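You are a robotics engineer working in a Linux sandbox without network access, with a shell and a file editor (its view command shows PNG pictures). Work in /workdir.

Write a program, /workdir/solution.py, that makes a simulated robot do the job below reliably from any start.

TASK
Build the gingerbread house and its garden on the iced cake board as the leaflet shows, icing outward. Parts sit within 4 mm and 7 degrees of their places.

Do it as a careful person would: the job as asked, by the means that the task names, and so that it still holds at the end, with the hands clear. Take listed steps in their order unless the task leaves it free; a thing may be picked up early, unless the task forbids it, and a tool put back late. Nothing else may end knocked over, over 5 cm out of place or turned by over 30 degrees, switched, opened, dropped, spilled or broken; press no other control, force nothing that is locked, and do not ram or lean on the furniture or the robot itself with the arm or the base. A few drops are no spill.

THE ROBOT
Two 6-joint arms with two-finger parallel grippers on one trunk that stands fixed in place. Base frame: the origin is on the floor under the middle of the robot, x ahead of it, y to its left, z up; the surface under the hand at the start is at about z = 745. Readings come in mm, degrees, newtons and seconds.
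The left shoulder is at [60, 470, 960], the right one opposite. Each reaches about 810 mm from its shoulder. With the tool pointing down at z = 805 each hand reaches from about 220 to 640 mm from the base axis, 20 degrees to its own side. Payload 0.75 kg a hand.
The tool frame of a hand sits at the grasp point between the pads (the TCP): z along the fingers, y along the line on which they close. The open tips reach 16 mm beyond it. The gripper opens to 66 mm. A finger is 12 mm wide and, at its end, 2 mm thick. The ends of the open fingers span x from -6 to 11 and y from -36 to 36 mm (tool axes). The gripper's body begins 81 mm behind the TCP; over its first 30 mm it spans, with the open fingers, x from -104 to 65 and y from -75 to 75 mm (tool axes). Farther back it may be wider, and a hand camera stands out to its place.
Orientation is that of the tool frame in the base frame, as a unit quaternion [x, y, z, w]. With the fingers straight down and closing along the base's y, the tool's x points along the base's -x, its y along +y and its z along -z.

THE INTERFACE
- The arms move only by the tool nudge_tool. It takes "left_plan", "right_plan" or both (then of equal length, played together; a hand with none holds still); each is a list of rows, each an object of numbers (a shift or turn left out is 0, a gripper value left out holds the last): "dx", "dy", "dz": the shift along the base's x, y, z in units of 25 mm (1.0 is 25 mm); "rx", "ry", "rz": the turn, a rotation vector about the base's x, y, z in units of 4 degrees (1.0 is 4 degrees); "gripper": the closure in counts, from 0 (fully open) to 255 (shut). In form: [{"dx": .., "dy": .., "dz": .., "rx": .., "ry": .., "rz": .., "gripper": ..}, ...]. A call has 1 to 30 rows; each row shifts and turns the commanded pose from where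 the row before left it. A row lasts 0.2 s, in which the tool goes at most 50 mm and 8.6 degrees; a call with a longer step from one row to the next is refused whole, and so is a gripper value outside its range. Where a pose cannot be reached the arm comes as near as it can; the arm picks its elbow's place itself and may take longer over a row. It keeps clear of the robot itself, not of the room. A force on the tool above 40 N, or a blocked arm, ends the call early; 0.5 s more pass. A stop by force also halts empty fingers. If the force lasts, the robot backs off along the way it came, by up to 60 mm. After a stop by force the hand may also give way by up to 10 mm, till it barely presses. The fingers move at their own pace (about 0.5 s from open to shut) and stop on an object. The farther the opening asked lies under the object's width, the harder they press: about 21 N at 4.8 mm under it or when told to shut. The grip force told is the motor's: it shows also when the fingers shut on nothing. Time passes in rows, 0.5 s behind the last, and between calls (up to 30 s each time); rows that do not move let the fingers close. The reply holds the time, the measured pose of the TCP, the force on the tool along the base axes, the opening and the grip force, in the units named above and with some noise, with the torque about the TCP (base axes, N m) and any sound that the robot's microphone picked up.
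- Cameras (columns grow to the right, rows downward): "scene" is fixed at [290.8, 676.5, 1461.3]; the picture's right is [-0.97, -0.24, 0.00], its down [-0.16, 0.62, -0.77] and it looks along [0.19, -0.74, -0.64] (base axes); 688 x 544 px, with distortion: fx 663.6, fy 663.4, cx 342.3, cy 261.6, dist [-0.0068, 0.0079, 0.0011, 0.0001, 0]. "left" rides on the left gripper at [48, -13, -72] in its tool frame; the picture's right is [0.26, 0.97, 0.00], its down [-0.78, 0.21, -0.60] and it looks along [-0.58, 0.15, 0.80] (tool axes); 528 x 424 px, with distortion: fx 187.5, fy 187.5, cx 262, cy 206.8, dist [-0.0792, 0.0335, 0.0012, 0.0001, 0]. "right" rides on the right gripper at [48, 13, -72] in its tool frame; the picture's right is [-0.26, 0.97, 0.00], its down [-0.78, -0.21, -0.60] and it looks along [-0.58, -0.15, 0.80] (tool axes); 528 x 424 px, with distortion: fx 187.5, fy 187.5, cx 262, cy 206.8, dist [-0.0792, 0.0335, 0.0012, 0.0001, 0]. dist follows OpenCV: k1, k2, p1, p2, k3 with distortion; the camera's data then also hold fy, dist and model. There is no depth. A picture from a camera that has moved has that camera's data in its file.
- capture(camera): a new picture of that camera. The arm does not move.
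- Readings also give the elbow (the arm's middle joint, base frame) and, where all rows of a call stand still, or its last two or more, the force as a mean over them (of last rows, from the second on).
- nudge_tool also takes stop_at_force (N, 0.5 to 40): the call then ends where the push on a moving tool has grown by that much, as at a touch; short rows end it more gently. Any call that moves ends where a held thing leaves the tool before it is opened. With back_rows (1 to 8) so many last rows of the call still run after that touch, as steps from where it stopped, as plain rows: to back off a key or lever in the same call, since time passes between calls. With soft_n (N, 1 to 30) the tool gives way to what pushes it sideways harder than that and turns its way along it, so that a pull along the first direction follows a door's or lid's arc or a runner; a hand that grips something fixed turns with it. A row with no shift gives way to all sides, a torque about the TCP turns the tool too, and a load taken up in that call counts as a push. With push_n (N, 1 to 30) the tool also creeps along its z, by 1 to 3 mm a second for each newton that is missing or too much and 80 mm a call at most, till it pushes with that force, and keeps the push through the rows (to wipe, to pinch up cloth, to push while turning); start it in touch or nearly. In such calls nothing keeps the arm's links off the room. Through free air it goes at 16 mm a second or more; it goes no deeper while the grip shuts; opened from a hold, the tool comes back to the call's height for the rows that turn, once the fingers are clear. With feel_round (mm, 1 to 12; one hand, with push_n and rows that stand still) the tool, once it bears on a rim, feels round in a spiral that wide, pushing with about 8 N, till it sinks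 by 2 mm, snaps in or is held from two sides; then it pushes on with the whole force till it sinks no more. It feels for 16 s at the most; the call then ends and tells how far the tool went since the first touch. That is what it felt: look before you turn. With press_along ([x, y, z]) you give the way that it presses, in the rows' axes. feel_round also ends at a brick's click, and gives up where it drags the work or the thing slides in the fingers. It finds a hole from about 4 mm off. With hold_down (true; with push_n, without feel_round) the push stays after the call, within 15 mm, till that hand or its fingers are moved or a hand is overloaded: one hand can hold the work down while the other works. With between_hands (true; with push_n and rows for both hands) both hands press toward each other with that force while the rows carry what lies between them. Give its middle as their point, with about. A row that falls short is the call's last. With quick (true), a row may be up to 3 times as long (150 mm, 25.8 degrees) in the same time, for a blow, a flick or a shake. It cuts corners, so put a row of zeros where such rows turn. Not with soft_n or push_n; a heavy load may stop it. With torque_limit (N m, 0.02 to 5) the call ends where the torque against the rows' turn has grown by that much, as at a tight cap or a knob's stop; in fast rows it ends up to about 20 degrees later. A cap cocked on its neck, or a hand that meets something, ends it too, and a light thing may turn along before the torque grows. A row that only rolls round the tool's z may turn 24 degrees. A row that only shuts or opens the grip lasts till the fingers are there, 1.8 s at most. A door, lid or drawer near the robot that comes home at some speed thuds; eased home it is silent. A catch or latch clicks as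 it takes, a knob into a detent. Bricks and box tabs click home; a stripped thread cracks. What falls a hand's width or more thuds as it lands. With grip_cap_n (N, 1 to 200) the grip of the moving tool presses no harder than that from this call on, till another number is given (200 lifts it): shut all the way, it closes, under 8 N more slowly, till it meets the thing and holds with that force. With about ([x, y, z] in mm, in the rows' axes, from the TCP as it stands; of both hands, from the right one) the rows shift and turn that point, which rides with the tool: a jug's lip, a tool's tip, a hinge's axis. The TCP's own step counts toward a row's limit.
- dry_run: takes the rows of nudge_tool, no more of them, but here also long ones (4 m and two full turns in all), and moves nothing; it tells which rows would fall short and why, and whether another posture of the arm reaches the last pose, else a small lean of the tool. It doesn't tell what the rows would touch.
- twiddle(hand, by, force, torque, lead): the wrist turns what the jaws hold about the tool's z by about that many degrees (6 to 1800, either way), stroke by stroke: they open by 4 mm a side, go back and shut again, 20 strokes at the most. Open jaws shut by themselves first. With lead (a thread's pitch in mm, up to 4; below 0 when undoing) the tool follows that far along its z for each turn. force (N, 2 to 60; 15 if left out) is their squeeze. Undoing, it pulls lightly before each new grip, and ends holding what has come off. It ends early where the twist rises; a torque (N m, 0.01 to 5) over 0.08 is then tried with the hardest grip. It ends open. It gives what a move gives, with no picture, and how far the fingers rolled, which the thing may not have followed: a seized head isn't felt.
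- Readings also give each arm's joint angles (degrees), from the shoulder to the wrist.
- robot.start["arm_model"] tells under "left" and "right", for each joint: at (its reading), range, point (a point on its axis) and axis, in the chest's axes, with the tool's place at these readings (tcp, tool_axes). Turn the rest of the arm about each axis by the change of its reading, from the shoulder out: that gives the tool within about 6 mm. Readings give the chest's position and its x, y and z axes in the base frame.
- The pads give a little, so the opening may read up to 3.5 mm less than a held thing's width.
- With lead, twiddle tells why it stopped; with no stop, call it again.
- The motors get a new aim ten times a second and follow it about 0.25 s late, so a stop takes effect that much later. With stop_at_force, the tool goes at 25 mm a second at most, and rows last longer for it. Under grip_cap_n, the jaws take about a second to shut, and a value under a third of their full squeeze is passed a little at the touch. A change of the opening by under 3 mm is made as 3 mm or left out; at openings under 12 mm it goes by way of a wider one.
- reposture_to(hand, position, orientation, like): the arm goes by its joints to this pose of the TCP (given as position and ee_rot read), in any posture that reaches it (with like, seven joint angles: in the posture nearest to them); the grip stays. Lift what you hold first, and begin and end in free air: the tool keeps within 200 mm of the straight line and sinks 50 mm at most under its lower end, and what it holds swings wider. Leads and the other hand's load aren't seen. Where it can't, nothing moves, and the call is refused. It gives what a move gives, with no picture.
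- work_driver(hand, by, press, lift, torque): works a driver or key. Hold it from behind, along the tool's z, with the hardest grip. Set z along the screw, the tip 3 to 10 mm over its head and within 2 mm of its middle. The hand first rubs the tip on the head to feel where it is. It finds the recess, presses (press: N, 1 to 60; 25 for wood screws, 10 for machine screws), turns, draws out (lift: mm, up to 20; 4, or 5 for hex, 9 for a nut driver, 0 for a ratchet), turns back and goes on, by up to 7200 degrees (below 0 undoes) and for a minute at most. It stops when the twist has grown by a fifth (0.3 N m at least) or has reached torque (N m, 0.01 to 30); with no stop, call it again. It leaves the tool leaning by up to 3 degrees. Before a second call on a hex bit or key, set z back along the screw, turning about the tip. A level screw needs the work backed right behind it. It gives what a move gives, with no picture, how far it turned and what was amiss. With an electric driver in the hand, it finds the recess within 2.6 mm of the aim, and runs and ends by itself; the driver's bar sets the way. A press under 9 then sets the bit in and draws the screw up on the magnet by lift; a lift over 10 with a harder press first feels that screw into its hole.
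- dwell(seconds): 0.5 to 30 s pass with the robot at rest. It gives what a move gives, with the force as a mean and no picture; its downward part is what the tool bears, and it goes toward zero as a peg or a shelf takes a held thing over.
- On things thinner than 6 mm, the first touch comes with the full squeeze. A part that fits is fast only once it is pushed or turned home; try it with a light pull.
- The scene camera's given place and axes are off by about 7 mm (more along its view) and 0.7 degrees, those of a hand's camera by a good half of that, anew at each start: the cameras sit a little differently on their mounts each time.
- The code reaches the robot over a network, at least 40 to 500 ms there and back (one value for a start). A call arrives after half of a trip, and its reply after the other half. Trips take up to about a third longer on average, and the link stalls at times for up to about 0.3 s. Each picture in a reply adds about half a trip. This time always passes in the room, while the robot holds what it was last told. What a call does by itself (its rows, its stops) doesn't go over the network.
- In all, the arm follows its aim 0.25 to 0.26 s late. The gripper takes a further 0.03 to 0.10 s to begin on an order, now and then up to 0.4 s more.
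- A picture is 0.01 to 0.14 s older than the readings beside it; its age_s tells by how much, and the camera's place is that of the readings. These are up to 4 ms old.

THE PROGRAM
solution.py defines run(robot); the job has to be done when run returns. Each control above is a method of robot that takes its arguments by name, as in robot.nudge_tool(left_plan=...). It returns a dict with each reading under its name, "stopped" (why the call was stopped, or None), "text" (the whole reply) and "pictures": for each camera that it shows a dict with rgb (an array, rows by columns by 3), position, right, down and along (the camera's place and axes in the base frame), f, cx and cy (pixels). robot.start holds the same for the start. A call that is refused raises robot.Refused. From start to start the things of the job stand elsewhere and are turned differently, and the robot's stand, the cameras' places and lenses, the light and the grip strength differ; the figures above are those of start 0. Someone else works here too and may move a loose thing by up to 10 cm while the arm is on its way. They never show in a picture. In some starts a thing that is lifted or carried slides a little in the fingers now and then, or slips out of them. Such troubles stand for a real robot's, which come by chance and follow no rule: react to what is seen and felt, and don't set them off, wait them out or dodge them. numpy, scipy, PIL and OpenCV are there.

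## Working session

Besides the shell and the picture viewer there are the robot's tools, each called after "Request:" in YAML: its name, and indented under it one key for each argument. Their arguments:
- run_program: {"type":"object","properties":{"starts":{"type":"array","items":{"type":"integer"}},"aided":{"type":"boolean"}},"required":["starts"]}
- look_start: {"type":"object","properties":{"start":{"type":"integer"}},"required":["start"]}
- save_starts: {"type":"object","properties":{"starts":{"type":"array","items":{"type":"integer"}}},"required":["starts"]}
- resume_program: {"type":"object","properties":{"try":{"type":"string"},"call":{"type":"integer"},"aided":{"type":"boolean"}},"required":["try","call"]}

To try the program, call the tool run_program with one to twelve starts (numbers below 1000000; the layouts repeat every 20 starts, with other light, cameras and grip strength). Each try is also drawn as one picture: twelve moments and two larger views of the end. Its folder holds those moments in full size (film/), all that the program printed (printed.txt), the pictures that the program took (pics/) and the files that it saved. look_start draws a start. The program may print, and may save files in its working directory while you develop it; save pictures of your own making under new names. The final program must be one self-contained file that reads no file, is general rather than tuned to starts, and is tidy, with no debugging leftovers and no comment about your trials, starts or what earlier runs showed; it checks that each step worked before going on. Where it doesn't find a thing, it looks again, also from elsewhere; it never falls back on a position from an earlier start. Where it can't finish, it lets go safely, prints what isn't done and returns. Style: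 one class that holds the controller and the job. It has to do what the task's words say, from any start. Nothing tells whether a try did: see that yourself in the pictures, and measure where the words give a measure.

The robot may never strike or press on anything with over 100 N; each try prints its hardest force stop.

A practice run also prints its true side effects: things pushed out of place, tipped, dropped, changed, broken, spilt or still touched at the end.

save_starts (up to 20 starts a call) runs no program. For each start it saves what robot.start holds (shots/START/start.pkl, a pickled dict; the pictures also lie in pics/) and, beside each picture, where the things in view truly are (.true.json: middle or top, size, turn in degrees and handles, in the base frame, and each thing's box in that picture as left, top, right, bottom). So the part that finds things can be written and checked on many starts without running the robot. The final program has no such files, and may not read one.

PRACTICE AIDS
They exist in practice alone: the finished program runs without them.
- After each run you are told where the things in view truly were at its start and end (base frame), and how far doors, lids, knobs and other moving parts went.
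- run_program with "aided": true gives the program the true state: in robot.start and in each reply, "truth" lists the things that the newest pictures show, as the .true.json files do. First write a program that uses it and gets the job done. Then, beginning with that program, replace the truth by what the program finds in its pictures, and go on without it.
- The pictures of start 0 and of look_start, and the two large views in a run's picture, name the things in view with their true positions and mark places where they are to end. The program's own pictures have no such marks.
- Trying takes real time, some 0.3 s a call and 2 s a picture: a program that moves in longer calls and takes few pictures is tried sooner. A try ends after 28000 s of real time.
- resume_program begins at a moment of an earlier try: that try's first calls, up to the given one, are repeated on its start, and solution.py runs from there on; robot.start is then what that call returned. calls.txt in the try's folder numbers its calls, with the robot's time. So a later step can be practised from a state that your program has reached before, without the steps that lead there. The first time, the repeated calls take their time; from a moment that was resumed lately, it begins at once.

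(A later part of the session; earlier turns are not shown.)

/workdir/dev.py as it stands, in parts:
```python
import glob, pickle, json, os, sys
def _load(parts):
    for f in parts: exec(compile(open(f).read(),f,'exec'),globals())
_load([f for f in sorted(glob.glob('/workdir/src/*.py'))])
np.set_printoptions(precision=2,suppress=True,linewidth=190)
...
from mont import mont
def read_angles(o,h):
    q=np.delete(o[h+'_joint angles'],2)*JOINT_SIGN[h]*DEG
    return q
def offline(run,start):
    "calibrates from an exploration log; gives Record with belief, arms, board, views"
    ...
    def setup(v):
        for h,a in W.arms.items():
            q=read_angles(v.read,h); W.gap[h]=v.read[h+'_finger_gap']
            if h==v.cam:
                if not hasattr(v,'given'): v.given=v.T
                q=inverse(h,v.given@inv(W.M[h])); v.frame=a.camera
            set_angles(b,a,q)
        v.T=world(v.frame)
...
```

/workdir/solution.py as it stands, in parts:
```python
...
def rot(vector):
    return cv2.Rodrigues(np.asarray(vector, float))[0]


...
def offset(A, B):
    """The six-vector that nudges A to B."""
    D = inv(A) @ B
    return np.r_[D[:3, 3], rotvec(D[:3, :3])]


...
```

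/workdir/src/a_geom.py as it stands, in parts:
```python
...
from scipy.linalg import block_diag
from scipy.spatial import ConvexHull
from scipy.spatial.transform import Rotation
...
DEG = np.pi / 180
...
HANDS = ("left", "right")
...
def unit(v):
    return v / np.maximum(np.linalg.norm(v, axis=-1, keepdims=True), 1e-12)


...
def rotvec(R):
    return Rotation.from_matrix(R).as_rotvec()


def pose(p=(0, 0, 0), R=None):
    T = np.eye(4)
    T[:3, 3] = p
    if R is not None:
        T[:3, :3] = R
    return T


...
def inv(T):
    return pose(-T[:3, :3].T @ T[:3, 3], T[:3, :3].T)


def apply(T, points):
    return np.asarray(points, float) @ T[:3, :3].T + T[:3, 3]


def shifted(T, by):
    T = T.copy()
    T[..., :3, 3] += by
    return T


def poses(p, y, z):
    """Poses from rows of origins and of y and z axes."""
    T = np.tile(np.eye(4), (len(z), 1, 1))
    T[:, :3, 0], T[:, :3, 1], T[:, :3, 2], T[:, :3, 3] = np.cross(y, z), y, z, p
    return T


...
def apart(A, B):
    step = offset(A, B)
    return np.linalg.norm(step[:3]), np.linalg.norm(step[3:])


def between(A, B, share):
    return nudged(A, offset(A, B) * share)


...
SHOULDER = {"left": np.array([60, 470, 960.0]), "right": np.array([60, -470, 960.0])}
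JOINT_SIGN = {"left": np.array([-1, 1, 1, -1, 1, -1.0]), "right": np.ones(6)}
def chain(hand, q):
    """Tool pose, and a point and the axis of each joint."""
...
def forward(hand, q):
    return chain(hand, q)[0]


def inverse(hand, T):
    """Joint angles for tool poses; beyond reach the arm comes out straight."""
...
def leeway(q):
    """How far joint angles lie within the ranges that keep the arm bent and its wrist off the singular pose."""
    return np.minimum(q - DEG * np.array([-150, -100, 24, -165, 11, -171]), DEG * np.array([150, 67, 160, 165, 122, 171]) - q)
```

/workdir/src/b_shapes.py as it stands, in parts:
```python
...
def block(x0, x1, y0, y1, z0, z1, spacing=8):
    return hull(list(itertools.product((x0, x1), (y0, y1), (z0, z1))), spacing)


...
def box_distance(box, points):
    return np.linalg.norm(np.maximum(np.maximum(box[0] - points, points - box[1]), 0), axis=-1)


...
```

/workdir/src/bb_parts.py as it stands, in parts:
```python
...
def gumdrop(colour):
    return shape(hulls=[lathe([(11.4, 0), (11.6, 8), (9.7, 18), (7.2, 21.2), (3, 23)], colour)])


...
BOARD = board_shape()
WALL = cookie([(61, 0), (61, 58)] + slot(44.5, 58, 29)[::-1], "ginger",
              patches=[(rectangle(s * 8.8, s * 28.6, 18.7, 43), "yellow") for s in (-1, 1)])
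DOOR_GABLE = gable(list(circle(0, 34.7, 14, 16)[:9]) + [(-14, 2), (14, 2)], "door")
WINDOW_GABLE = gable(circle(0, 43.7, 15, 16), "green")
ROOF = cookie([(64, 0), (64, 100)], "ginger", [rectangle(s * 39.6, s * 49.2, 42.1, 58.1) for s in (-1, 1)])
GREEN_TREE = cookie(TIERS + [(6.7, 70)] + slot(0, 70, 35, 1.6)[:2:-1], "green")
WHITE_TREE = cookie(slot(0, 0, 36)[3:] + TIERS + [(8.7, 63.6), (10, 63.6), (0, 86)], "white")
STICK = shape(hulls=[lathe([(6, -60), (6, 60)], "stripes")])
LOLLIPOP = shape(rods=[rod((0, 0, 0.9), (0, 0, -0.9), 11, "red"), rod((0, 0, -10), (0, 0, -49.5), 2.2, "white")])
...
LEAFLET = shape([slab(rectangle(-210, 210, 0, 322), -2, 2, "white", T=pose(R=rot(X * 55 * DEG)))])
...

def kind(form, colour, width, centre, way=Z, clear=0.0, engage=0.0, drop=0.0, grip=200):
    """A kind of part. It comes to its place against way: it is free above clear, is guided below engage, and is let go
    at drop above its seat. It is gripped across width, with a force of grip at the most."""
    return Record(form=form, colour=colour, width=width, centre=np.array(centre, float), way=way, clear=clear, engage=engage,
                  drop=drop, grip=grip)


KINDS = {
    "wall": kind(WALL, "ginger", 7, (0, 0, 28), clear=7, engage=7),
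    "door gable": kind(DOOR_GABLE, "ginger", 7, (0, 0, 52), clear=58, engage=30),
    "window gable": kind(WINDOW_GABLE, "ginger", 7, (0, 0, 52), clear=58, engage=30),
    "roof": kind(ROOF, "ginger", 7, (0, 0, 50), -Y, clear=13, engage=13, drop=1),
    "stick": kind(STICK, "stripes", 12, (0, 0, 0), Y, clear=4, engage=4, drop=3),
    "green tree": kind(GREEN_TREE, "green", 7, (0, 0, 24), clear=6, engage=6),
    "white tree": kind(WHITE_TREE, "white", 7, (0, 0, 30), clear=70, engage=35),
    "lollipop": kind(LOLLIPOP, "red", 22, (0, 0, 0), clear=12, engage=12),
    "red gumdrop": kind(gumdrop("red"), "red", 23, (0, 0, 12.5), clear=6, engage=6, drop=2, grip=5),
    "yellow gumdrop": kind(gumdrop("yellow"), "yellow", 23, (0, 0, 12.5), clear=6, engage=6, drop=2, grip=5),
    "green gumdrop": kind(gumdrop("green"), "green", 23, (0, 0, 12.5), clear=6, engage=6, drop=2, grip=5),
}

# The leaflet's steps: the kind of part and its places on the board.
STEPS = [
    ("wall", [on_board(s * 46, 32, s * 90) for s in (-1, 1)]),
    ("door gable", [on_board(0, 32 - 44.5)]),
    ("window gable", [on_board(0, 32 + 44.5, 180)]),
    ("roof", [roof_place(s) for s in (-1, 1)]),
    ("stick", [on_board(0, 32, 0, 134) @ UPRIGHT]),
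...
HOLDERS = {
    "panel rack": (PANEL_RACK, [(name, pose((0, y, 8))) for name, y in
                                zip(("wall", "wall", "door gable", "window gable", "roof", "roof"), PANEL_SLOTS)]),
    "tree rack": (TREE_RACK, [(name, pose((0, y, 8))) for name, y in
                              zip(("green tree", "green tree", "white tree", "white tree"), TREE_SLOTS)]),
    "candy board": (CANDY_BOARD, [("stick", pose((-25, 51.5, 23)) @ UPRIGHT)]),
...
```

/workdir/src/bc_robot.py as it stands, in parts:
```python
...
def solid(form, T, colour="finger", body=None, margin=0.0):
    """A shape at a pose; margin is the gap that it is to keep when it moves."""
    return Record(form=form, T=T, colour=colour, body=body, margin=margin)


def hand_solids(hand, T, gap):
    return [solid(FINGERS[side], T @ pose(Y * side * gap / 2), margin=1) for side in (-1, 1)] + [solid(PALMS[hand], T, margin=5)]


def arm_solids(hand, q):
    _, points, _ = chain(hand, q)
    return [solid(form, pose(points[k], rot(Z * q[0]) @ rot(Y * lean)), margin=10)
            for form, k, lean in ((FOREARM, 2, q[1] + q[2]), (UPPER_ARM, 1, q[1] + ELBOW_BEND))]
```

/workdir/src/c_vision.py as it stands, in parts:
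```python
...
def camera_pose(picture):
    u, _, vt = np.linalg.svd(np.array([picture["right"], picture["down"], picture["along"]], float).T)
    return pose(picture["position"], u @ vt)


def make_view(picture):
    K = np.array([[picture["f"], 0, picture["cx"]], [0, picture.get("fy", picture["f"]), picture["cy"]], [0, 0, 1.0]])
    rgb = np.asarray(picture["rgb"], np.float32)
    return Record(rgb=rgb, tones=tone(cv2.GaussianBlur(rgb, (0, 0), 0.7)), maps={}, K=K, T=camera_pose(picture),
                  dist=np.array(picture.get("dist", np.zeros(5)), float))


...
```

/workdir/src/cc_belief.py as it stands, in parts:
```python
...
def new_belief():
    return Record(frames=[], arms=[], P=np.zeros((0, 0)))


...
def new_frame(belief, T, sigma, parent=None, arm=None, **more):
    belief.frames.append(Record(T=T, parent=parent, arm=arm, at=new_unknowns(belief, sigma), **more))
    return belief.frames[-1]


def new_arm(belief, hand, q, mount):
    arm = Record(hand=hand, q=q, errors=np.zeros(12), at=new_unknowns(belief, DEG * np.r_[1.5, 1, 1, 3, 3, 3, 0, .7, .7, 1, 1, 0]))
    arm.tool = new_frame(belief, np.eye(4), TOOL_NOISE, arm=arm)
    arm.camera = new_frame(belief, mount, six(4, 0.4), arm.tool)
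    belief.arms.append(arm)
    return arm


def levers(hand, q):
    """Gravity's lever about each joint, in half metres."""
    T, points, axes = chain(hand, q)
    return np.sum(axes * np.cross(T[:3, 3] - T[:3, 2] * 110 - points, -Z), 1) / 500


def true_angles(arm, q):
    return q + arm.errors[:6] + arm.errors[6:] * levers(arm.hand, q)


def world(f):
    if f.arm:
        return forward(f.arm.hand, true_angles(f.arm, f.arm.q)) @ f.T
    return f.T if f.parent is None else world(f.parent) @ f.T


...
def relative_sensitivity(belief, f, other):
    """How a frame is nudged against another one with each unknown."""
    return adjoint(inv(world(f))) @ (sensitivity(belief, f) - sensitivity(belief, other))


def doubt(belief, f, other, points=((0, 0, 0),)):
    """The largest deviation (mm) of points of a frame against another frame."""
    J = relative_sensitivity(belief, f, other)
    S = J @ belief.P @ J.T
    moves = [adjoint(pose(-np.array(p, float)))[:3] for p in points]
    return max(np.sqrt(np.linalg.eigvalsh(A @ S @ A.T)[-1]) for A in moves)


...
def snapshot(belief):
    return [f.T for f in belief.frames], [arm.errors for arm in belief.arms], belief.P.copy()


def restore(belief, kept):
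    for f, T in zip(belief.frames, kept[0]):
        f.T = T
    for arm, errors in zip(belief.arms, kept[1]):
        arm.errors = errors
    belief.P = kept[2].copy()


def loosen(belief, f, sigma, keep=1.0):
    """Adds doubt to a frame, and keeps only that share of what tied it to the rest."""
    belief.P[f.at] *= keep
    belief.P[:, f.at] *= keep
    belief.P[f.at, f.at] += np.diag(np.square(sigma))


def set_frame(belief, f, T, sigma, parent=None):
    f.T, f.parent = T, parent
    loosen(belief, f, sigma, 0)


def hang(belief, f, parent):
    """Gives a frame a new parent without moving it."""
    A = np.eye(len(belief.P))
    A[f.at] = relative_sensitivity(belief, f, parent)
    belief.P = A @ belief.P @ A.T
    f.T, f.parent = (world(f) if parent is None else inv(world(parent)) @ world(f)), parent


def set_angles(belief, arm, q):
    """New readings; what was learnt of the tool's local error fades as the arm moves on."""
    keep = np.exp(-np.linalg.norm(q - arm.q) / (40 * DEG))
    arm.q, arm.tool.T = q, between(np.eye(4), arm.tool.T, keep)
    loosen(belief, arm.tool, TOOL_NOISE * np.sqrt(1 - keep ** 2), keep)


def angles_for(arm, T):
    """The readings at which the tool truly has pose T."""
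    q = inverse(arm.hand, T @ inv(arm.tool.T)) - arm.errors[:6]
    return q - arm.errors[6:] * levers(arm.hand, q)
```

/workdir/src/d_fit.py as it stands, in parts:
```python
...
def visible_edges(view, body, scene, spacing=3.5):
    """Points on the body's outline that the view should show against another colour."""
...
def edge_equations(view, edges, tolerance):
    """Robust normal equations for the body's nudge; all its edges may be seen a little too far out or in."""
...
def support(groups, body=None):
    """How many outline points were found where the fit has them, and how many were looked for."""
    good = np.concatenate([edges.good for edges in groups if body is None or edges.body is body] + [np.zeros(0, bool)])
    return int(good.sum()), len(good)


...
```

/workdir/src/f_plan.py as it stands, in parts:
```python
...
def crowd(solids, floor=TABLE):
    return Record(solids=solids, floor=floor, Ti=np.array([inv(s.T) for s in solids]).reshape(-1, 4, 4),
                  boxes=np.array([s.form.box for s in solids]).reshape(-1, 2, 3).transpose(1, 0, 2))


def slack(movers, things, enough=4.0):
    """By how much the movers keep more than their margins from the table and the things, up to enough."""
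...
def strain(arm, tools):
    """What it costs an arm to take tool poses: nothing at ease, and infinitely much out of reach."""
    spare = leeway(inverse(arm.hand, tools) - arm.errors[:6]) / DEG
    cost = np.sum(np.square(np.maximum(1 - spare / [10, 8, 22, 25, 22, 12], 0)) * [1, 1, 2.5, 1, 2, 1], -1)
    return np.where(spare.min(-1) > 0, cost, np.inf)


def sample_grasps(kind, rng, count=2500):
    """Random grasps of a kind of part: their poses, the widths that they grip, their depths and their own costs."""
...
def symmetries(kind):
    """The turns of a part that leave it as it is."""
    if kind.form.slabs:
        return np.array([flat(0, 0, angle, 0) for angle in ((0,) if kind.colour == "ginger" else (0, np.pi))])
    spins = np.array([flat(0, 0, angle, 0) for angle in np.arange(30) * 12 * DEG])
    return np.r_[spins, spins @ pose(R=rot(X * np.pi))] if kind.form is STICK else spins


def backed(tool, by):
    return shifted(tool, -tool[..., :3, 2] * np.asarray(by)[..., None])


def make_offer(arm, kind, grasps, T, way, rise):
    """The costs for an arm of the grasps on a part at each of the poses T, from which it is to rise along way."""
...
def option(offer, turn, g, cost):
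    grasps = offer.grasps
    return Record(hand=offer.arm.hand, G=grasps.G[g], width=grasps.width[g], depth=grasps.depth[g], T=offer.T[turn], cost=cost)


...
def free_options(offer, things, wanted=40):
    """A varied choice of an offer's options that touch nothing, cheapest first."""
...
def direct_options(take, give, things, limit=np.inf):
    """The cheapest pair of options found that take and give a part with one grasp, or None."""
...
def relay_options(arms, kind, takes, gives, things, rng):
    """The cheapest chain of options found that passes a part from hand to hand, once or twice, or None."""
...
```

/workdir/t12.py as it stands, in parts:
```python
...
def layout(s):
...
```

```bash
cd /workdir
cat > src/fb_route.py <<'E'
# ---------------------------------------------------------------- routes and viewpoints

BOUNDS = [solid(block(-200, 185, -700, 700, 0, 845, 400), np.eye(4)), solid(block(200, 900, -1200, -640, 700, 810, 400), np.eye(4))]


def carried_solids(arm, q):
    """An arm at readings q with what it holds."""
    q = true_angles(arm, q)
    tool = forward(arm.hand, q) @ arm.tool.T
    held = [solid(arm.held.form, tool @ arm.held.T, arm.held.colour, arm.held)] if arm.held else []
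    return held + hand_solids(arm.hand, tool, arm.gap) + arm_solids(arm.hand, q)


def stride(hand, q0, q1):
    """About how far the hand's farthest points go between two sets of joint angles."""
    shift, turn = apart(forward(hand, q0), forward(hand, q1))
    return max(shift + 110 * turn, 130 * np.abs(q1 - q0).max())


def find_route(arm, goal, things, rng, keep=16.0):
    """Joint angles from where the arm is to the goal, between which it moves freely, or None."""
    def room(q):
        return slack(carried_solids(arm, q), things, 45)

    def free(a, b):
        length, s = stride(arm.hand, nodes[a], nodes[b]) * 1.15, 0.0
        while s < length:
            need = min([keep] + [spare - 1.5 + 0.22 * way for end, spare in enumerate(ends) for k, way in ((a, s), (b, length - s)) if k == end])
            over = room(nodes[a] + (nodes[b] - nodes[a]) * s / length) - need
            if over < 0:
                return False
            s += over + max(need / 2, 4)
        return True

    nodes = [arm.q, goal]
    ends = [room(q) for q in nodes]
    for tool in [forward(arm.hand, q) for q in nodes]:
        toward = unit((SHOULDER[arm.hand] - tool[:3, 3]) * [1, 1, 0])
        moves = [Z * 45, Z * 90, Z * 150, Z * 90 + toward * 50, Z * 160 + toward * 90, -tool[:3, 2] * 45, Z * 50 - tool[:3, 2] * 80]
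        nodes += [inverse(arm.hand, shifted(tool, move)) for move in moves]
    for _ in range(24):
        q = nodes[0] + (goal - nodes[0]) * rng.uniform(0, 1) + rng.normal(0, 12 * DEG, 6)
        nodes.append(q - rng.uniform(0, 35 * DEG) * np.array([0, 1, -0.4, 0, 0, 0]))
    nodes = nodes[:2] + [q for q in nodes[2:] if leeway(q).min() > 0 and room(q) > keep]
    lengths = np.array([[stride(arm.hand, a, b) + 40 for a in nodes] for b in nodes])
    cleared = set()
    for _ in range(70):
        before = dijkstra(lengths, indices=1, return_predecessors=True)[1]
        if before[0] < 0:
            break
        path = [0]
        while path[-1] != 1:
            path.append(before[path[-1]])
        for a, b in zip(path, path[1:]):
            if (a, b) not in cleared and not free(a, b):
                lengths[a, b] = lengths[b, a] = np.inf
                break
            cleared.add((a, b))
        else:
            return [nodes[k] for k in path[1:]]
    return None


def viewpoints(arm, target, rng, near=130, far=330, count=1500):
    """Readings at which the arm's camera has the target point in sight, with what each costs, cheapest first."""
    azimuth, rise, roll = rng.uniform((-np.pi, 15 * DEG, -np.pi), (np.pi, 80 * DEG, np.pi), (count, 3)).T
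    reach = rng.uniform(near, far, count)
    out = np.c_[np.cos(azimuth) * np.cos(rise), np.sin(azimuth) * np.cos(rise), np.sin(rise)]
    along = unit(rng.normal(0, 0.2, (count, 3)) - out)
    side = unit(np.cross(along, Z))
    down = np.cross(along, side) * np.cos(roll)[:, None] + side * np.sin(roll)[:, None]
    tools = poses(target + out * reach[:, None], down, along) @ inv(arm.camera.T)
    q = inverse(arm.hand, tools) - arm.errors[:6]
    cost = strain(arm, tools) + reach / 150 + 0.25 * np.abs(q - arm.q) @ [1, 1, 1, 1, 1, 0.7]
    return [(q[k], cost[k]) for k in np.argsort(cost) if np.isfinite(cost[k])]


def foreseen_doubt(belief, view, bodies, scene, f, other, points):
    """The doubt that would be left between two frames after a picture from the view."""
    view.T = world(view.frame)
    groups = [edges for edges in (visible_edges(view, body, scene, 7) for body in bodies) if len(edges.uv) > 2]
    kept = belief.P
    if groups:
        for edges in groups:
            edges.found, edges.merit = edges.uv, np.ones(len(edges.uv))
        J = np.concatenate([relative_sensitivity(belief, edges.body, view.frame) for edges in groups])
        H, PJ = block_diag(*[edge_equations(view, edges, 1.5)[0] for edges in groups]), belief.P @ J.T
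        belief.P = kept - PJ @ np.linalg.solve(H @ J @ PJ + np.eye(len(H)), H) @ PJ.T
    left = doubt(belief, f, other, points)
    belief.P = kept
    return left


E
cat > src/g_robot.py <<'E'
# ---------------------------------------------------------------- the controller and the job

class Setback(Exception):
    """A step did not work out; the job goes on from what is then seen and held."""


def read_angles(hand, reply):
    """An arm's joint angles, refined by the finer readings of its tool's and its elbow's places."""
    q = np.delete(reply[hand + "_joint angles"], 2) * JOINT_SIGN[hand] * DEG
    T, points, axes = chain(hand, q)
    fine = 0.04 * DEG
    J = np.r_[np.cross(axes, T[:3, 3] - points).T / 0.05, np.cross(axes, points[2] - points).T * [1, 1, 0, 0, 0, 0] / 0.1,
              axes.T / fine, np.eye(6) / fine]
    turn = rotvec(Rotation.from_quat(reply[hand + "_ee_rot"]).as_matrix() @ T[:3, :3].T)
    miss = np.r_[(reply[hand + "_position"] - T[:3, 3]) / 0.05, (reply[hand + "_elbow"] - points[2]) / 0.1, turn / fine, np.zeros(6)]
    return q + np.linalg.lstsq(J, miss, rcond=None)[0]


def friction_band(arm, q):
    """By how much the joints stand beyond their aims: in the middle, and how far friction keeps them off it."""
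    load = levers(arm.hand, q)[1]
    middle = DEG * np.array([0.03, -0.3 + 1.65 * load, 0.35, 0.05, 0.07, 0.03]) + arm.bias
    half = DEG * np.array([0.15, 0.2 + 0.95 * load, 0.3, 0.2, 0.22, 0.18]) + arm.drag
    return middle, np.maximum(half, 0.03 * DEG)


class Builder:
    def __init__(self, robot):
        self.robot, self.rng, self.belief = robot, np.random.default_rng(0), new_belief()
        self.arms, self.bodies, self.board = {}, [], None
        for hand in HANDS:
            view, q = make_view(robot.start["pictures"][hand]), read_angles(hand, robot.start)
            mount = inv(forward(hand, q)) @ view.T
            arm = self.arms[hand] = new_arm(self.belief, hand, q, mount)
            vars(arm).update(given_mount=mount, lens=view, gap=robot.start[hand + "_finger_gap"], held=None, aim=None,
                             bias=np.zeros(6), drag=np.zeros(6), grip_cap=200)
            view.frame = arm.camera
            fingers = [new_frame(self.belief, pose(Y * side * arm.gap / 2), six(0, 0), arm.tool, form=FINGERS[side], colour="finger")
                       for side in (-1, 1)]
            fit(self.belief, view, fingers, list, blurs=(9, 6, 4, 2.5, 1.5))

    # ---- moving

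    def other(self, arm):
        return self.arms[HANDS[arm.hand == "left"]]

    def note(self, reply):
        for hand, arm in self.arms.items():
            set_angles(self.belief, arm, read_angles(hand, reply))
            arm.gap, arm.force = reply[hand + "_finger_gap"], np.array(reply[hand + "_contact_force"])
        return reply

    def take_aim(self, arm):
        """Sets the arm's aim afresh, where it is not known."""
        arm.aim = arm.q - friction_band(arm, arm.q)[0]
        T = forward(arm.hand, arm.aim)
        self.note(self.robot.reposture_to(hand=arm.hand, position=T[:3, 3].tolist(),
                                          orientation=Rotation.from_matrix(T[:3, :3]).as_quat().tolist()))

    def send(self, arm, aims, gap=None, **more):
        """Plays joint aims as rows, one or more for each."""
        rows, T = [], forward(arm.hand, arm.aim)
        for aim in aims:
            goal = forward(arm.hand, aim)
            step = np.r_[(goal[:3, 3] - T[:3, 3]) / 25, rotvec(goal[:3, :3] @ T[:3, :3].T) / (4 * DEG)]
            count = int(max(np.linalg.norm(step[:3]), np.linalg.norm(step[3:])) / 1.95) + 1
            rows += [dict(zip(("dx", "dy", "dz", "rx", "ry", "rz"), (step / count).tolist())) for _ in range(count)]
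            T = goal
        if gap is not None:
            rows[0]["gripper"] = int(np.clip(round((65.9 - gap) / 0.2555), 0, 255)) if gap > 0 else 255
        arm.aim = aims[-1]
        for first in range(0, len(rows), 30):
            reply = self.note(self.robot.nudge_tool(**{arm.hand + "_plan": rows[first:first + 30]}, **more))
            if reply["stopped"]:
                self.take_aim(arm)
                raise Setback(f"the {arm.hand} arm was stopped: {reply['stopped']}")

    def follow(self, arm, path, gap=None, free=True):
        """Moves along joint readings, aiming ahead by what friction holds back; in free air, learns how much that is."""
        if arm.aim is None:
            self.take_aim(arm)
        aims, start, last, sense = [], arm.q, arm.q, np.zeros(6)
        for q in path:
            moving = np.abs(q - last) > 0.025 * DEG
            turned = np.where(moving, np.sign(q - last), sense)
            if not aims or np.any((turned != sense) & (np.abs(q - last) > 0.5 * DEG)):
                middle, half = friction_band(arm, last)
                aims.append(last - middle + half * turned)
            start = np.where(turned != sense, last, start)
            sense, last = turned, np.where(moving, q, last)
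            middle, half = friction_band(arm, q)
            aims.append(last - middle + half * sense)
        self.send(arm, aims + aims[-1:] * 2 + [last - middle] * free, gap)
        if free:
            miss = np.where(np.abs(last - start) > 0.1 * DEG, np.clip(arm.q - last, -DEG, DEG), 0)
            arm.bias, arm.drag = arm.bias + 0.6 * miss, arm.drag - 0.2 * sense * miss

    def glide(self, arm, T, pace=8.0, **more):
        """Moves the tool straight to pose T, by about pace mm in a row."""
        start = world(arm.tool)
        shift, turn = apart(start, T)
        count = int((shift + 110 * turn) / pace) + 1
        path = [angles_for(arm, between(start, T, k / count)) for k in range(1, count + 1)]
        if min(leeway(q).min() for q in path) < -7 * DEG:
            raise Setback(f"the {arm.hand} arm does not reach")
        self.follow(arm, path, **more)

    def settle(self, arm, T, within=0.8, pace=8.0):
        """Brings the tool to pose T, correcting till it is that near."""
        for _ in range(4):
            shift, turn = apart(world(arm.tool), T)
            if shift + 45 * turn < within:
                break
            self.glide(arm, T, pace)

    def travel(self, arm, goal, gap=None):
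        """Takes the arm to joint readings by a free route, with the other one out of its way if need be."""
        if gap is not None and gap > arm.gap + 1:
            self.set_gap(arm, gap)
        route = find_route(arm, goal, self.obstacles(arm), self.rng)
        if route is None and self.retire(self.other(arm)):
            route = find_route(arm, goal, self.obstacles(arm), self.rng)
        route = route or find_route(arm, goal, self.obstacles(arm), self.rng, 7.0)
        if route is None:
            raise Setback(f"no free way for the {arm.hand} arm")
        path = []
        for a, b in zip([arm.q] + route, route):
            count = int(max(apart(forward(arm.hand, a), forward(arm.hand, b))[0] / 30, np.abs(b - a).max() / (6 * DEG))) + 2
            share = np.arange(1, count + 1) / count
            path += list(a + np.outer(share - 0.6 * np.sin(2 * np.pi * share) / (2 * np.pi), b - a))
        self.follow(arm, path, gap)

    def retire(self, arm):
        """Draws an arm back to its own side; tells whether it had to move."""
        home = np.array([-1 if arm.hand == "left" else 1, 1, 1, 0, 1, 0]) * DEG * np.array([12, -28, 112, 0, 85, 0])
        home[5] = np.clip(arm.q[5], -90 * DEG, 90 * DEG)
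        if np.abs(arm.q - home)[:5].max() < 5 * DEG or find_route(arm, home, self.obstacles(arm), self.rng, 7.0) is None:
            return False
        self.travel(arm, home)
        return True

    def set_gap(self, arm, gap, cap=200):
        """Opens or shuts the fingers while the arm stands still."""
        if arm.aim is None:
            self.take_aim(arm)
        more = {"grip_cap_n": cap} if cap != arm.grip_cap else {}
        arm.grip_cap = cap
        self.send(arm, [arm.aim] * (2 if cap == 200 else 7), gap, **more)

    # ---- seeing

    def solids(self, without=()):
        return [solid(body.form, world(body), body.colour, body) for body in self.bodies
                if not any(body is left_out for left_out in without)]

    def scene(self):
        loose = self.solids([arm.held for arm in self.arms.values()])
        return loose + [part for arm in self.arms.values() for part in carried_solids(arm, arm.q)]

    def obstacles(self, arm):
        other = self.other(arm)
        return crowd(self.solids([arm.held, other.held]) + carried_solids(other, other.q) + BOUNDS)

    def picture(self, arm):
        view = make_view(self.robot.capture(camera=arm.hand)["pictures"][arm.hand])
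        set_angles(self.belief, arm, inverse(arm.hand, view.T @ inv(arm.given_mount)))
        view.frame, view.T = arm.camera, world(arm.camera)
        return view

    def examine(self, view, bodies):
        """Fits bodies to a view; one whose outline is not found keeps its pose. Tells for each whether it was found."""
        verdicts, bodies = {}, list(bodies)
        while bodies:
            kept = snapshot(self.belief)
            view.T = world(view.frame)
            spread = max(doubt(self.belief, body, view.frame, body.form.box) * view.K[0, 0]
                         / np.linalg.norm(apply(world(body), body.form.middle) - view.T[:3, 3]) for body in bodies)
            blurs = [blur for blur in (10, 7, 5, 3.5, 2.5, 1.5) if blur < spread] if spread > 4 else ()
            groups = fit(self.belief, view, bodies, self.scene, (8, 4, 2.5) if spread > 1.5 else (4, 2.5), blurs)
            shares = []
            for body in bodies:
                good, sought = support(groups, body)
                body.sighting = good, sought
                shares.append(good / sought if sought >= 10 else 1)
                verdicts[id(body)] = None if sought < 10 else shares[-1] >= 0.5
            if min(shares) >= 0.5:
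                break
            restore(self.belief, kept)
            del bodies[int(np.argmin(shares))]
        view.T = world(view.frame)
        return list(verdicts.values())

    def look(self, arm, bodies):
        return self.examine(self.picture(arm), bodies)

    def watch(self, arm, bodies, f, other, points, keep_off=(), good=0.6):
        """Takes an arm to where its camera tells best how frame f lies against the other; keeps it off some solids."""
        def left_at(q):
            kept, before = snapshot(self.belief), arm.q
            set_angles(self.belief, arm, q)
            left = foreseen_doubt(self.belief, arm.lens, bodies, self.scene(), f, other, points)
            arm.q = before
            restore(self.belief, kept)
            return left

        things = crowd(self.obstacles(arm).solids + list(keep_off))
        target = apply(world(f), np.mean(points, 0))
        choices = [(left_at(arm.q) / good, None)] if slack(carried_solids(arm, arm.q), things, 20) >= 20 else []
        if not choices or choices[0][0] > 1:
            for q, cost in viewpoints(arm, target, self.rng)[:150]:
                if all(p is None or stride(arm.hand, p, q) > 90 for _, p in choices) and slack(carried_solids(arm, q), things, 28) >= 28:
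                    choices.append((left_at(q) / good + 0.1 * cost, q))
                    if len(choices) > 12:
                        break
        if not choices:
            raise Setback(f"no place for the {arm.hand} camera")
        q = min(choices, key=lambda choice: choice[0])[1]
        if q is not None:
            self.travel(arm, q)

E
sed -i 's/^from scipy.spatial import ConvexHull/from scipy.sparse.csgraph import dijkstra\nfrom scipy.spatial import ConvexHull/' src/a_geom.py
cat > build.py <<'E'
import glob,sys
def source(extra=()): return ''.join(open(f).read() for f in sorted(glob.glob('/workdir/src/*.py'))+list(extra))
if __name__=='__main__':
    s=source(sys.argv[1:]); compile(s,'solution.py','exec'); open('/workdir/solution.py','w').write(s); print(len(s.splitlines()),'lines')
E
python - <<'E'
s=open('/workdir/dev.py').read()
s=s.replace('''def _load(parts):
    for f in parts: exec(compile(open(f).read(),f,'exec'),globals())
_load([f for f in sorted(glob.glob('/workdir/src/*.py'))])''','''from build import source
open('/workdir/_all.py','w').write(source()); exec(compile(source(),'/workdir/_all.py','exec'),globals())''')
s=s.replace('''def read_angles(o,h):
    q=np.delete(o[h+'_joint angles'],2)*JOINT_SIGN[h]*DEG
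    return q
''','').replace('read_angles(o,h)','read_angles(h,o)').replace('read_angles(v.read,h)','read_angles(h,v.read)')
open('/workdir/dev.py','w').write(s)
E
python -c "
from t12 import *
o=pickle.load(open('shots/9/start.pkl','rb'))
import time; t=time.time(); b=Builder(Record(start=o)); print(time.time()-t)
for h,a in b.arms.items(): print(a.q/DEG, a.camera.T[:3,3], world(a.tool)[:3,3])
print(forward('left',np.array([-12,-28,112,0,85,0])*DEG))
print(json.load(open('shots/9/pics/000_scene.true.json')).keys())
"
```

```text
0.24975252151489258
[-60.11  13.66  71.97  -0.11  95.05 -60.06] [ 45.87 -13.47 -71.03] [ 271.91  100.55 1060.21]
[49.81  4.44 78.96  0.05 97.12 49.7 ] [ 44.97  11.72 -72.85] [ 304.63 -180.2  1088.92]
[[  -0.96    0.21    0.19  303.22]
 [   0.2     0.98   -0.04  418.3 ]
 [  -0.19    0.     -0.98 1088.09]
 [   0.      0.      0.      1.  ]]
dict_keys(['time_s', 'things'])
```

```bash
cd /workdir && cat > src/h_job.py <<'E'
    # ---- handling

    def holder(self, part):
        return next((arm for arm in self.arms.values() if arm.held is part), None)

    def company(self, part, reach=130):
        """The part and the things near it."""
        middle = apply(world(part), part.form.middle)
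        return [part] + [body for body in self.bodies if body is not part and body.form is not LEAFLET
                         and box_distance(body.form.box, apply(inv(world(body)), middle)) < reach]

    def reach_for(self, arm, part, option):
        """Brings the open fingers round a part, by sight, and shuts them on it."""
        def tool(back):
            return backed(world(part) @ option.G, back)

        pinch, standoff = [apply(option.G, PINCH)], option.depth + 14
        if doubt(self.belief, part, arm.tool, pinch) > 3:
            self.watch(arm, self.company(part, 40), part, arm.tool, pinch, good=1.5)
            if not self.look(arm, self.company(part, 40))[0]:
                raise Setback(f"the {part.name} is not where it was")
        self.travel(arm, angles_for(arm, tool(standoff + 6)), option.width + PLAY)
        self.glide(arm, tool(standoff))
        if self.look(arm, self.company(part, 40))[0] is False:
            raise Setback(f"the {part.name} is not where it was")
        self.settle(arm, tool(standoff), 1.5)
        self.glide(arm, tool(0), 5)
        self.settle(arm, tool(0), 1.0)
        self.set_gap(arm, 0, part.kind.grip)
        if not option.width - 4.5 < arm.gap < option.width + 2.5:
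            self.let_go(arm, option)
            raise Setback(f"the fingers missed the {part.name}")

    def take_over(self, arm, part):
        """Notes that a part now rides with the arm, squared up by its fingers."""
        H = inv(world(arm.tool)) @ world(part)
        if part.form.slabs:
            H = pose(PINCH) @ pose(R=rot(np.cross(H[:3, 1], Y) * np.sign(H[1, 1]))) @ pose(-PINCH) @ H
        middle = apply(H, apply(inv(H), PINCH) * ([1, 0, 1] if part.form.slabs else Z) if part.form.slabs or part.form is STICK
                       else part.kind.centre)
        set_frame(self.belief, part, shifted(H, -Y * middle[1]), six(1.0, 1.5), arm.tool)
        arm.held = part

    def let_go(self, arm, option):
        self.set_gap(arm, option.width + PLAY)
        self.glide(arm, backed(world(arm.tool), option.depth + 16), 6)

    def pick(self, part, option):
        arm = self.arms[option.hand]
        self.reach_for(arm, part, option)
        self.take_over(arm, part)
        self.glide(arm, shifted(world(arm.tool), Z * 34), 5)
        self.look(arm, [part])

    def hand_over(self, part, first, second):
        giver, taker = self.arms[first.hand], self.arms[second.hand]
        self.travel(giver, angles_for(giver, second.meeting @ inv(part.T)))
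        self.reach_for(taker, part, second)
        self.take_over(taker, part)
        giver.held = None
        self.let_go(giver, first)
        self.look(taker, [part])

    def put(self, part, option):
        arm, kind = self.holder(part), part.kind
        spotter, place = self.other(arm), option.place
        base = [self.board] + [body for body in self.bodies if body.parent is self.board]

        def tool(height):
            return world(self.board) @ shifted(place, option.way * height) @ inv(part.T)

        def sight():
            self.look(arm, [part] + base)
            self.look(spotter, [part] + base)

        self.travel(arm, angles_for(arm, tool(kind.clear + 22)))
        self.glide(arm, tool(kind.clear + 12))
        way_in = [s for height in (0, kind.clear) for s in hand_solids(arm.hand, tool(height), 30)]
        self.watch(spotter, [part] + base, part, self.board, kind.keys, way_in)
        sight()
        self.settle(arm, tool(kind.clear + 4), 1.0)
        if kind.clear > kind.engage:
            self.glide(arm, tool(kind.engage + 4), 5)
        sight()
        self.settle(arm, tool(kind.engage + 3), 0.8)
        self.glide(arm, tool(kind.drop), 3)
        if not kind.drop:
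            self.glide(arm, tool(-3), 3, free=False)
        loosen(self.belief, part, six(1.0, 1.0))
        sight()
        hang(self.belief, part, self.board)
        arm.held = None
        self.let_go(arm, option)
        loosen(self.belief, part, six(1.5, 2.0))
        sight()

    # ---- planning

    def plan(self, part, place):
        """Options that bring a part to a place on the board, one for each grasp in turn."""
        kind, board = part.kind, world(self.board)
        things, grasps = crowd(self.solids([part]) + BOUNDS), sample_grasps(kind, self.rng)
        way = place[:3, :3] @ kind.way
        seats = board @ shifted(place, way * kind.drop) @ symmetries(kind)
        takes = [make_offer(arm, kind, grasps, world(part)[None], Z, 34) for arm in self.arms.values()]
        gives = [make_offer(arm, kind, grasps, seats, board[:3, :3] @ way, kind.clear + 22) for arm in self.arms.values()]
        plans = [plan for plan in (direct_options(take, give, things) for take, give in zip(takes, gives)) if plan]
        if not plans or min(plan[-1].cost for plan in plans) > 5.5:
            takes, gives = ([o for offer in offers for o in free_options(offer, things)] for offers in (takes, gives))
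            plans.append(relay_options(self.arms, kind, takes, gives, things, self.rng))
        if not any(plans):
            raise Setback(f"no grasp brings the {part.name} to its place")
        plan = min(filter(None, plans), key=lambda plan: plan[-1].cost)
        plan[-1].place, plan[-1].way = shifted(inv(board) @ plan[-1].T, -way * kind.drop), way
        return plan

    def install(self, part, place):
        plan = self.plan(part, place)
        self.pick(part, plan[0])
        for first, second in zip(plan, plan[1:]):
            if first.hand != second.hand:
                self.hand_over(part, first, second)
        self.put(part, plan[-1])


E
python - <<'E'
s=open('/workdir/src/bb_parts.py').read()
s=s.replace('''def kind(form, colour, width, centre, way=Z, clear=0.0, engage=0.0, drop=0.0, grip=200):
    """A kind of part. It comes to its place against way: it is free above clear, is guided below engage, and is let go
    at drop above its seat. It is gripped across width, with a force of grip at the most."""
    return Record(form=form, colour=colour, width=width, centre=np.array(centre, float), way=way, clear=clear, engage=engage,
                  drop=drop, grip=grip)
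''','''def kind(form, colour, width, centre, keys, way=Z, clear=0.0, engage=0.0, drop=0.0, grip=200):
    """A kind of part; its keys are the points that have to fit. It comes to its place against way: it is free above clear,
    is guided below engage, and is let go at drop above its seat. It is gripped across width, with a force of grip at most."""
    return Record(form=form, colour=colour, width=width, centre=np.array(centre, float), keys=np.array(keys, float), way=way,
                  clear=clear, engage=engage, drop=drop, grip=grip)


def pair(x, z):
    return [(-x, 0, z), (x, 0, z)]
''')
a=s.index('KINDS = {'); b=s.index('# The leaflet\'s steps')
s=s[:a]+'''KINDS = {
    "wall": kind(WALL, "ginger", 7, (0, 0, 28), pair(61, 0), clear=7, engage=7),
    "door gable": kind(DOOR_GABLE, "ginger", 7, (0, 0, 52), pair(46, 0), clear=58, engage=58),
    "window gable": kind(WINDOW_GABLE, "ginger", 7, (0, 0, 52), pair(46, 0), clear=58, engage=58),
    "roof": kind(ROOF, "ginger", 7, (0, 0, 50), pair(44, 50), -Y, clear=13, engage=13, drop=1),
    "stick": kind(STICK, "stripes", 12, (0, 0, 0), [Z * 60, Z * -60], Y, clear=4, engage=4, drop=3),
    "green tree": kind(GREEN_TREE, "green", 7, (0, 0, 24), pair(30, 0), clear=6, engage=6),
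    "white tree": kind(WHITE_TREE, "white", 7, (0, 0, 30), pair(8, 0), clear=70, engage=70),
    "lollipop": kind(LOLLIPOP, "red", 22, (0, 0, 0), [Z * -51], clear=12, engage=12),
    **{f"{colour} gumdrop": kind(gumdrop(colour), colour, 22, (0, 0, 12.5), [Z * 0], clear=6, engage=6, drop=2, grip=5)
       for colour in ("red", "yellow", "green")},
}

'''+s[b:]
open('/workdir/src/bb_parts.py','w').write(s)
E
cat > hooks.py <<'E'
# ======== development hooks (never in the final file)
import pickle, time, traceback
np.set_printoptions(precision=1,suppress=True,linewidth=190)
LOG=open('log.txt','w'); VIEWS=[]; CLOCK=[0.0]; DEPTH=[0]
def log(*a): print('%6.1f'%CLOCK[0]+' '*DEPTH[0],*a,file=LOG,flush=True)
class Spy:
    def __init__(s,r): s.r=r; s.start=r.start; s.Refused=r.Refused; s.n=0; s.truth=r.start.get('truth')
    def __getattr__(s,name):
        def call(**k):
            o=getattr(s.r,name)(**k); s.n+=1; CLOCK[0]=o.get('time_s',CLOCK[0]); s.truth=o.get('truth')
            if o.get('stopped'): log('STOPPED',o['stopped'])
            for l in o['text'].split('\n'):
                if not l.startswith(('time_s','left','right','chest','taken')): log('TEXT',l[:300])
            s.last=o if 'time_s' in o else getattr(s,'last',None)
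            return o
        return call
def brief(x):
    if isinstance(x,Record): return getattr(x,'name',None) or getattr(x,'hand','?')
    if isinstance(x,list): return '['+','.join(brief(y) for y in x[:3])+']'
    if isinstance(x,np.ndarray): return str(x[:3,3]) if x.shape==(4,4) else ''
    return '%.3g'%x if isinstance(x,float) else str(x)[:12]
def trace(name):
    f=getattr(Builder,name)
    def g(self,*a,**k):
        log(f'#{self.robot.n}',name,*[brief(x) for x in a]); DEPTH[0]+=1; t=time.process_time()
        try: return f(self,*a,**k)
        finally:
            DEPTH[0]-=1
            if time.process_time()-t>2 and name in('plan','watch','travel','survey'): log('(%s took %.1fs cpu)'%(name,time.process_time()-t))
    setattr(Builder,name,g)
_glide=Builder.glide
def glide(self,arm,T,pace=8.0,**k):
    d=apart(world(arm.tool),T)[0]; _glide(self,arm,T,pace,**k); W=world(arm.tool)
    log('glide %s %.1f miss'%(arm.hand[0],d),W[:3,3]-T[:3,3],'%.1fdeg'%(apart(W,T)[1]/DEG),'F',arm.force.round(),'gap',arm.gap)
Builder.glide=glide
_gap=Builder.set_gap
def set_gap(self,arm,gap,cap=200): _gap(self,arm,gap,cap); log('gap',arm.hand[0],gap,'->',arm.gap,'grip',self.robot.last[arm.hand+'_grasp_force'])
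Builder.set_gap=set_gap
_examine=Builder.examine
def examine(self,view,bodies):
    before=[inv(world(view.frame))@world(b) for b in bodies]; r=_examine(self,view,bodies); s=[]
    for b,T,v in zip(bodies,before,r):
        if b.sighting[1]>=10: s.append('%s %d/%d%s %.1f'%(b.name[:9],*b.sighting,'' if v else '!',np.linalg.norm(apply(inv(view.T)@world(b),b.form.middle)-apply(T,b.form.middle))))
    cam=next((h for h,a in self.arms.items() if a.camera is view.frame),'scene')
    log('V%d'%len(VIEWS),cam[0],'; '.join(s))
    VIEWS.append(dict(jpg=cv2.imencode('.png',view.rgb.astype('uint8'))[1],K=view.K,dist=view.dist,T=view.T,cam=cam,truth=self.robot.truth,call=self.robot.n,
        bodies=[(b.name,world(b)) for b in self.bodies],arms={h:(world(a.tool),a.gap,true_angles(a,a.q)) for h,a in self.arms.items()}))
    with open('views.pkl','ab') as f: pickle.dump(VIEWS[-1],f)
    VIEWS[-1]=None
    b=bodies[0]
    if getattr(b,'goal',None) is not None:
        e=offset(b.goal,inv(world(self.board))@world(b)); log('   off place',e[:3],e[3:]/DEG,'doubt %.1f'%doubt(self.belief,b,self.board,b.kind.keys))
    return r
Builder.examine=examine
_put=Builder.put
def put(self,part,option,*a,**k): part.goal=option.place; return _put(self,part,option,*a,**k)
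Builder.put=put
_plan=Builder.plan
def plan(self,*a,**k):
    p=_plan(self,*a,**k)
    log('PLAN',' '.join('%s@%s tilt %.0f depth %.0f'%(o.hand[0],apply(o.G,PINCH).round(),np.arccos(-(getattr(o,'T',np.eye(4))@o.G)[2,2])/DEG,o.depth) for o in p),'cost %.1f'%p[-1].cost); return p
Builder.plan=plan
for n in 'install plan pick hand_over put watch travel retire survey'.split():
    if hasattr(Builder,n): trace(n)
E
python - <<'E'
import sys; sys.path.insert(0,'/workdir')
from t12 import *
D={}
for s in range(20):
    B,parts,fixed=layout(s); f=lambda T:np.round(T[:3],3).tolist()
    D[(int(B[0,3]),int(B[1,3]))]=dict(s=s,B=f(B),parts=[(p.name,f(p.T)) for p in parts],racks=[f(x.T) for x in fixed[1:]])
open('/workdir/boot.py','w').write('LAYOUTS='+repr(D)+'''
def boot(self):
    "aided stand-in for the finder"
    t=[t for t in self.robot.start['truth'] if t['name']=='iced cake board'][0]; L=LAYOUTS[tuple(map(int,t['centre'][:2]))]
    def M(a): T=np.r_[a,[[0,0,0,1]]]; return pose(T[:3,3],Rotation.from_matrix(T[:3,:3]).as_matrix())
    def add(name,T,sigma,form,colour,parent=None,**k):
        b=new_frame(self.belief,T if parent is None else inv(world(parent))@T,sigma,parent,name=name,form=form,colour=colour,**k); self.bodies.append(b); return b
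    self.board=add('board',M(L['B']),six([2,2,1],[0,0,1]),BOARD,'icing'); H={}
    for (n,(form,items)),T in zip(HOLDERS.items(),L['racks']):
        r=add(n,M(T),six([2,2,.3],[0,0,1]),form,'wood')
        for k,_ in items: H[k]=r
    add('leaflet',M(L['racks'][3]),six(0,0),LEAFLET,'white')
    for n,T in L['parts']:
        k=KINDS[n]; add(n,M(T),six([1,.5,.3],[1,.2,.3]) if n in H else six([1,1,1],[1,1,0]),k.form,k.colour,H.get(n),kind=k)
    return L['s']
''')
E
cat > exp.py <<'E'
def run(robot):
    b=Builder(Spy(robot)); s=boot(b); L,R=b.arms['left'],b.arms['right']; named=lambda n:[p for p in b.bodies if p.name==n]
    try:
        for a in (L,R): b.retire(a)
        for a in (L,R):
            for t in ([b.board,named('panel rack')[0]] if a is L else [b.board,named('tree rack')[0]]):
                q=[q for q,c in viewpoints(a,world(t)[:3,3],b.rng,230,330) if slack(carried_solids(a,q),b.obstacles(a),50)>=50][0]
                b.travel(a,q); b.look(a,[t]+[x for x in b.bodies if x.parent is t])
        if s==14:
            B=world(b.board); p=apply(B,[-110,108,0]); u=-B[:3,1]; print(p,u)
            Rr=rot(Z*np.arctan2(u[1],u[0]))@np.diag([-1.,1,-1]); T=pose(p-u*20+Z*8,Rr)
            b.travel(R,angles_for(R,shifted(T,Z*50)),0); b.glide(R,T); b.settle(R,T)
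            for k in range(1,6): b.glide(R,shifted(T,u*(10+10*k)),3,free=False)
            b.glide(R,shifted(T,Z*60)); robot.capture(camera='scene')
        else:
            steps={9:STEPS[:4],0:STEPS[:2],3:STEPS[4:]}[s]; done=[]
            for name,places in steps:
                for place in (places if s!=3 or 'tree' not in name else sorted(places,key=lambda P:np.linalg.norm((world(b.board)@P)[:3,3]-SHOULDER['right']))[:1]):
                    if name=='stick' or not named(name): continue
                    part=[p for p in named(name) if id(p) not in done][0]; done.append(id(part))
                    try: b.install(part,place)
                    except Setback as e:
                        log('SETBACK',e); print(e)
                        if b.holder(part): raise
    except Exception: print(traceback.format_exc()[-600:])
    print('cpu',time.process_time())
E
python build.py hooks.py boot.py exp.py && cat > fake.py <<'E'
"""kinematic stand-in for the robot: catches programming errors only"""
import pickle,sys,os,numpy as np
os.makedirs('/tmp/fake',exist_ok=True); os.chdir('/tmp/fake')
exec(compile(open('/workdir/solution.py').read(),'/workdir/solution.py','exec'))
import json
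class Fake:
    class Refused(Exception): pass
    def __init__(s,n):
        s.start=pickle.load(open(f'/workdir/shots/{n}/start.pkl','rb')); s.start['truth']=json.load(open(f'/workdir/shots/{n}/pics/000_scene.true.json'))['things']
        s.T={h:forward(h,read_angles(h,s.start)) for h in HANDS}; s.gap={h:66 for h in HANDS}; s.t=0
        s.M={h:inv(s.T[h])@camera_pose(s.start['pictures'][h]) for h in HANDS}
    def reply(s):
        o=dict(stopped=None,text='time_s',time_s=s.t,pictures={})
        for h in HANDS:
            q=inverse(h,s.T[h]); T,P,_=chain(h,q)
            o.update({h+'_joint angles':np.insert(q/DEG*JOINT_SIGN[h],2,0),h+'_position':T[:3,3],h+'_elbow':P[2],h+'_ee_rot':Rotation.from_matrix(T[:3,:3]).as_quat(),h+'_finger_gap':s.gap[h],h+'_contact_force':[0,0,0],h+'_grasp_force':0})
        return o
    def reposture_to(s,hand,position,orientation): s.T[hand]=pose(position,Rotation.from_quat(orientation).as_matrix()); return s.reply()
    def nudge_tool(s,**k):
        for h in HANDS:
            for r in k.get(h+'_plan',[]):
                T=s.T[h]; s.T[h]=pose(T[:3,3]+25*np.array([r['d'+a] for a in 'xyz']),rot(4*DEG*np.array([r['r'+a] for a in 'xyz']))@T[:3,:3]); s.t+=.2
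                if 'gripper' in r: s.gap[h]=65.9-.2555*r['gripper'] if r['gripper']<255 else s.gap[h]-PLAY
        s.t+=.7; return s.reply()
    def capture(s,camera):
        p=dict(s.start['pictures'][camera])
        if camera!='scene': T=s.T[camera]@s.M[camera]; p.update(position=T[:3,3],right=T[:3,0],down=T[:3,1],along=T[:3,2])
        return dict(text='taken',pictures={camera:p})
def ex(self,view,bodies):
    view.T=world(view.frame); G=[e for e in (visible_edges(view,b,self.scene(),7) for b in bodies) if len(e.uv)>2]
    if G:
        for e in G: e.found,e.merit=e.uv,np.ones(len(e.uv))
        B=self.belief; J=np.concatenate([relative_sensitivity(B,e.body,view.frame) for e in G]); H=block_diag(*[edge_equations(view,e,1.5)[0] for e in G]); PJ=B.P@J.T
        B.P=B.P-PJ@np.linalg.solve(H@J@PJ+np.eye(len(H)),H)@PJ.T
    for b in bodies: b.sighting=(sum(len(e.uv) for e in G if e.body is b),)*2
    return [True]*len(bodies)
_examine=ex
def friction_band(arm,q): return np.zeros(6),np.zeros(6)
run(Fake(int(sys.argv[1])))
E
export OMP_NUM_THREADS=1; python fake.py 9; tail -40 /tmp/fake/log.txt
```

```text
1703 lines
^^^^^^
  File "/workdir/solution.py", line 970, in slack
    least = room_between(things.solids[k].form, form, T[k], least + mover.margin) - mover.margin
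            ~~~~~~~~~~~~^^^^^^^^^^^^^^^^^^^^^^^^^^^^^^^^^^^^^^^^^^^^^^^^^^^^^^^^^
  File "/workdir/solution.py", line 332, in room_between
    least = min(least, np.min(distance(a, points[near]) - b.balls[near, 3]))
                              ~~~~~~~~^^^^^^^^^^^^^^^^^
  File "/workdir/solution.py", line 312, in distance
    for s in form.slabs:
             ^^^^^^^^^^
AttributeError: 'types.SimpleNamespace' object has no attribute 'slabs'

cpu 2.653891827
   0.0 #0 retire left
   0.0  #0 travel left 
   3.9 #2 retire right
   3.9  #2 travel right 
```

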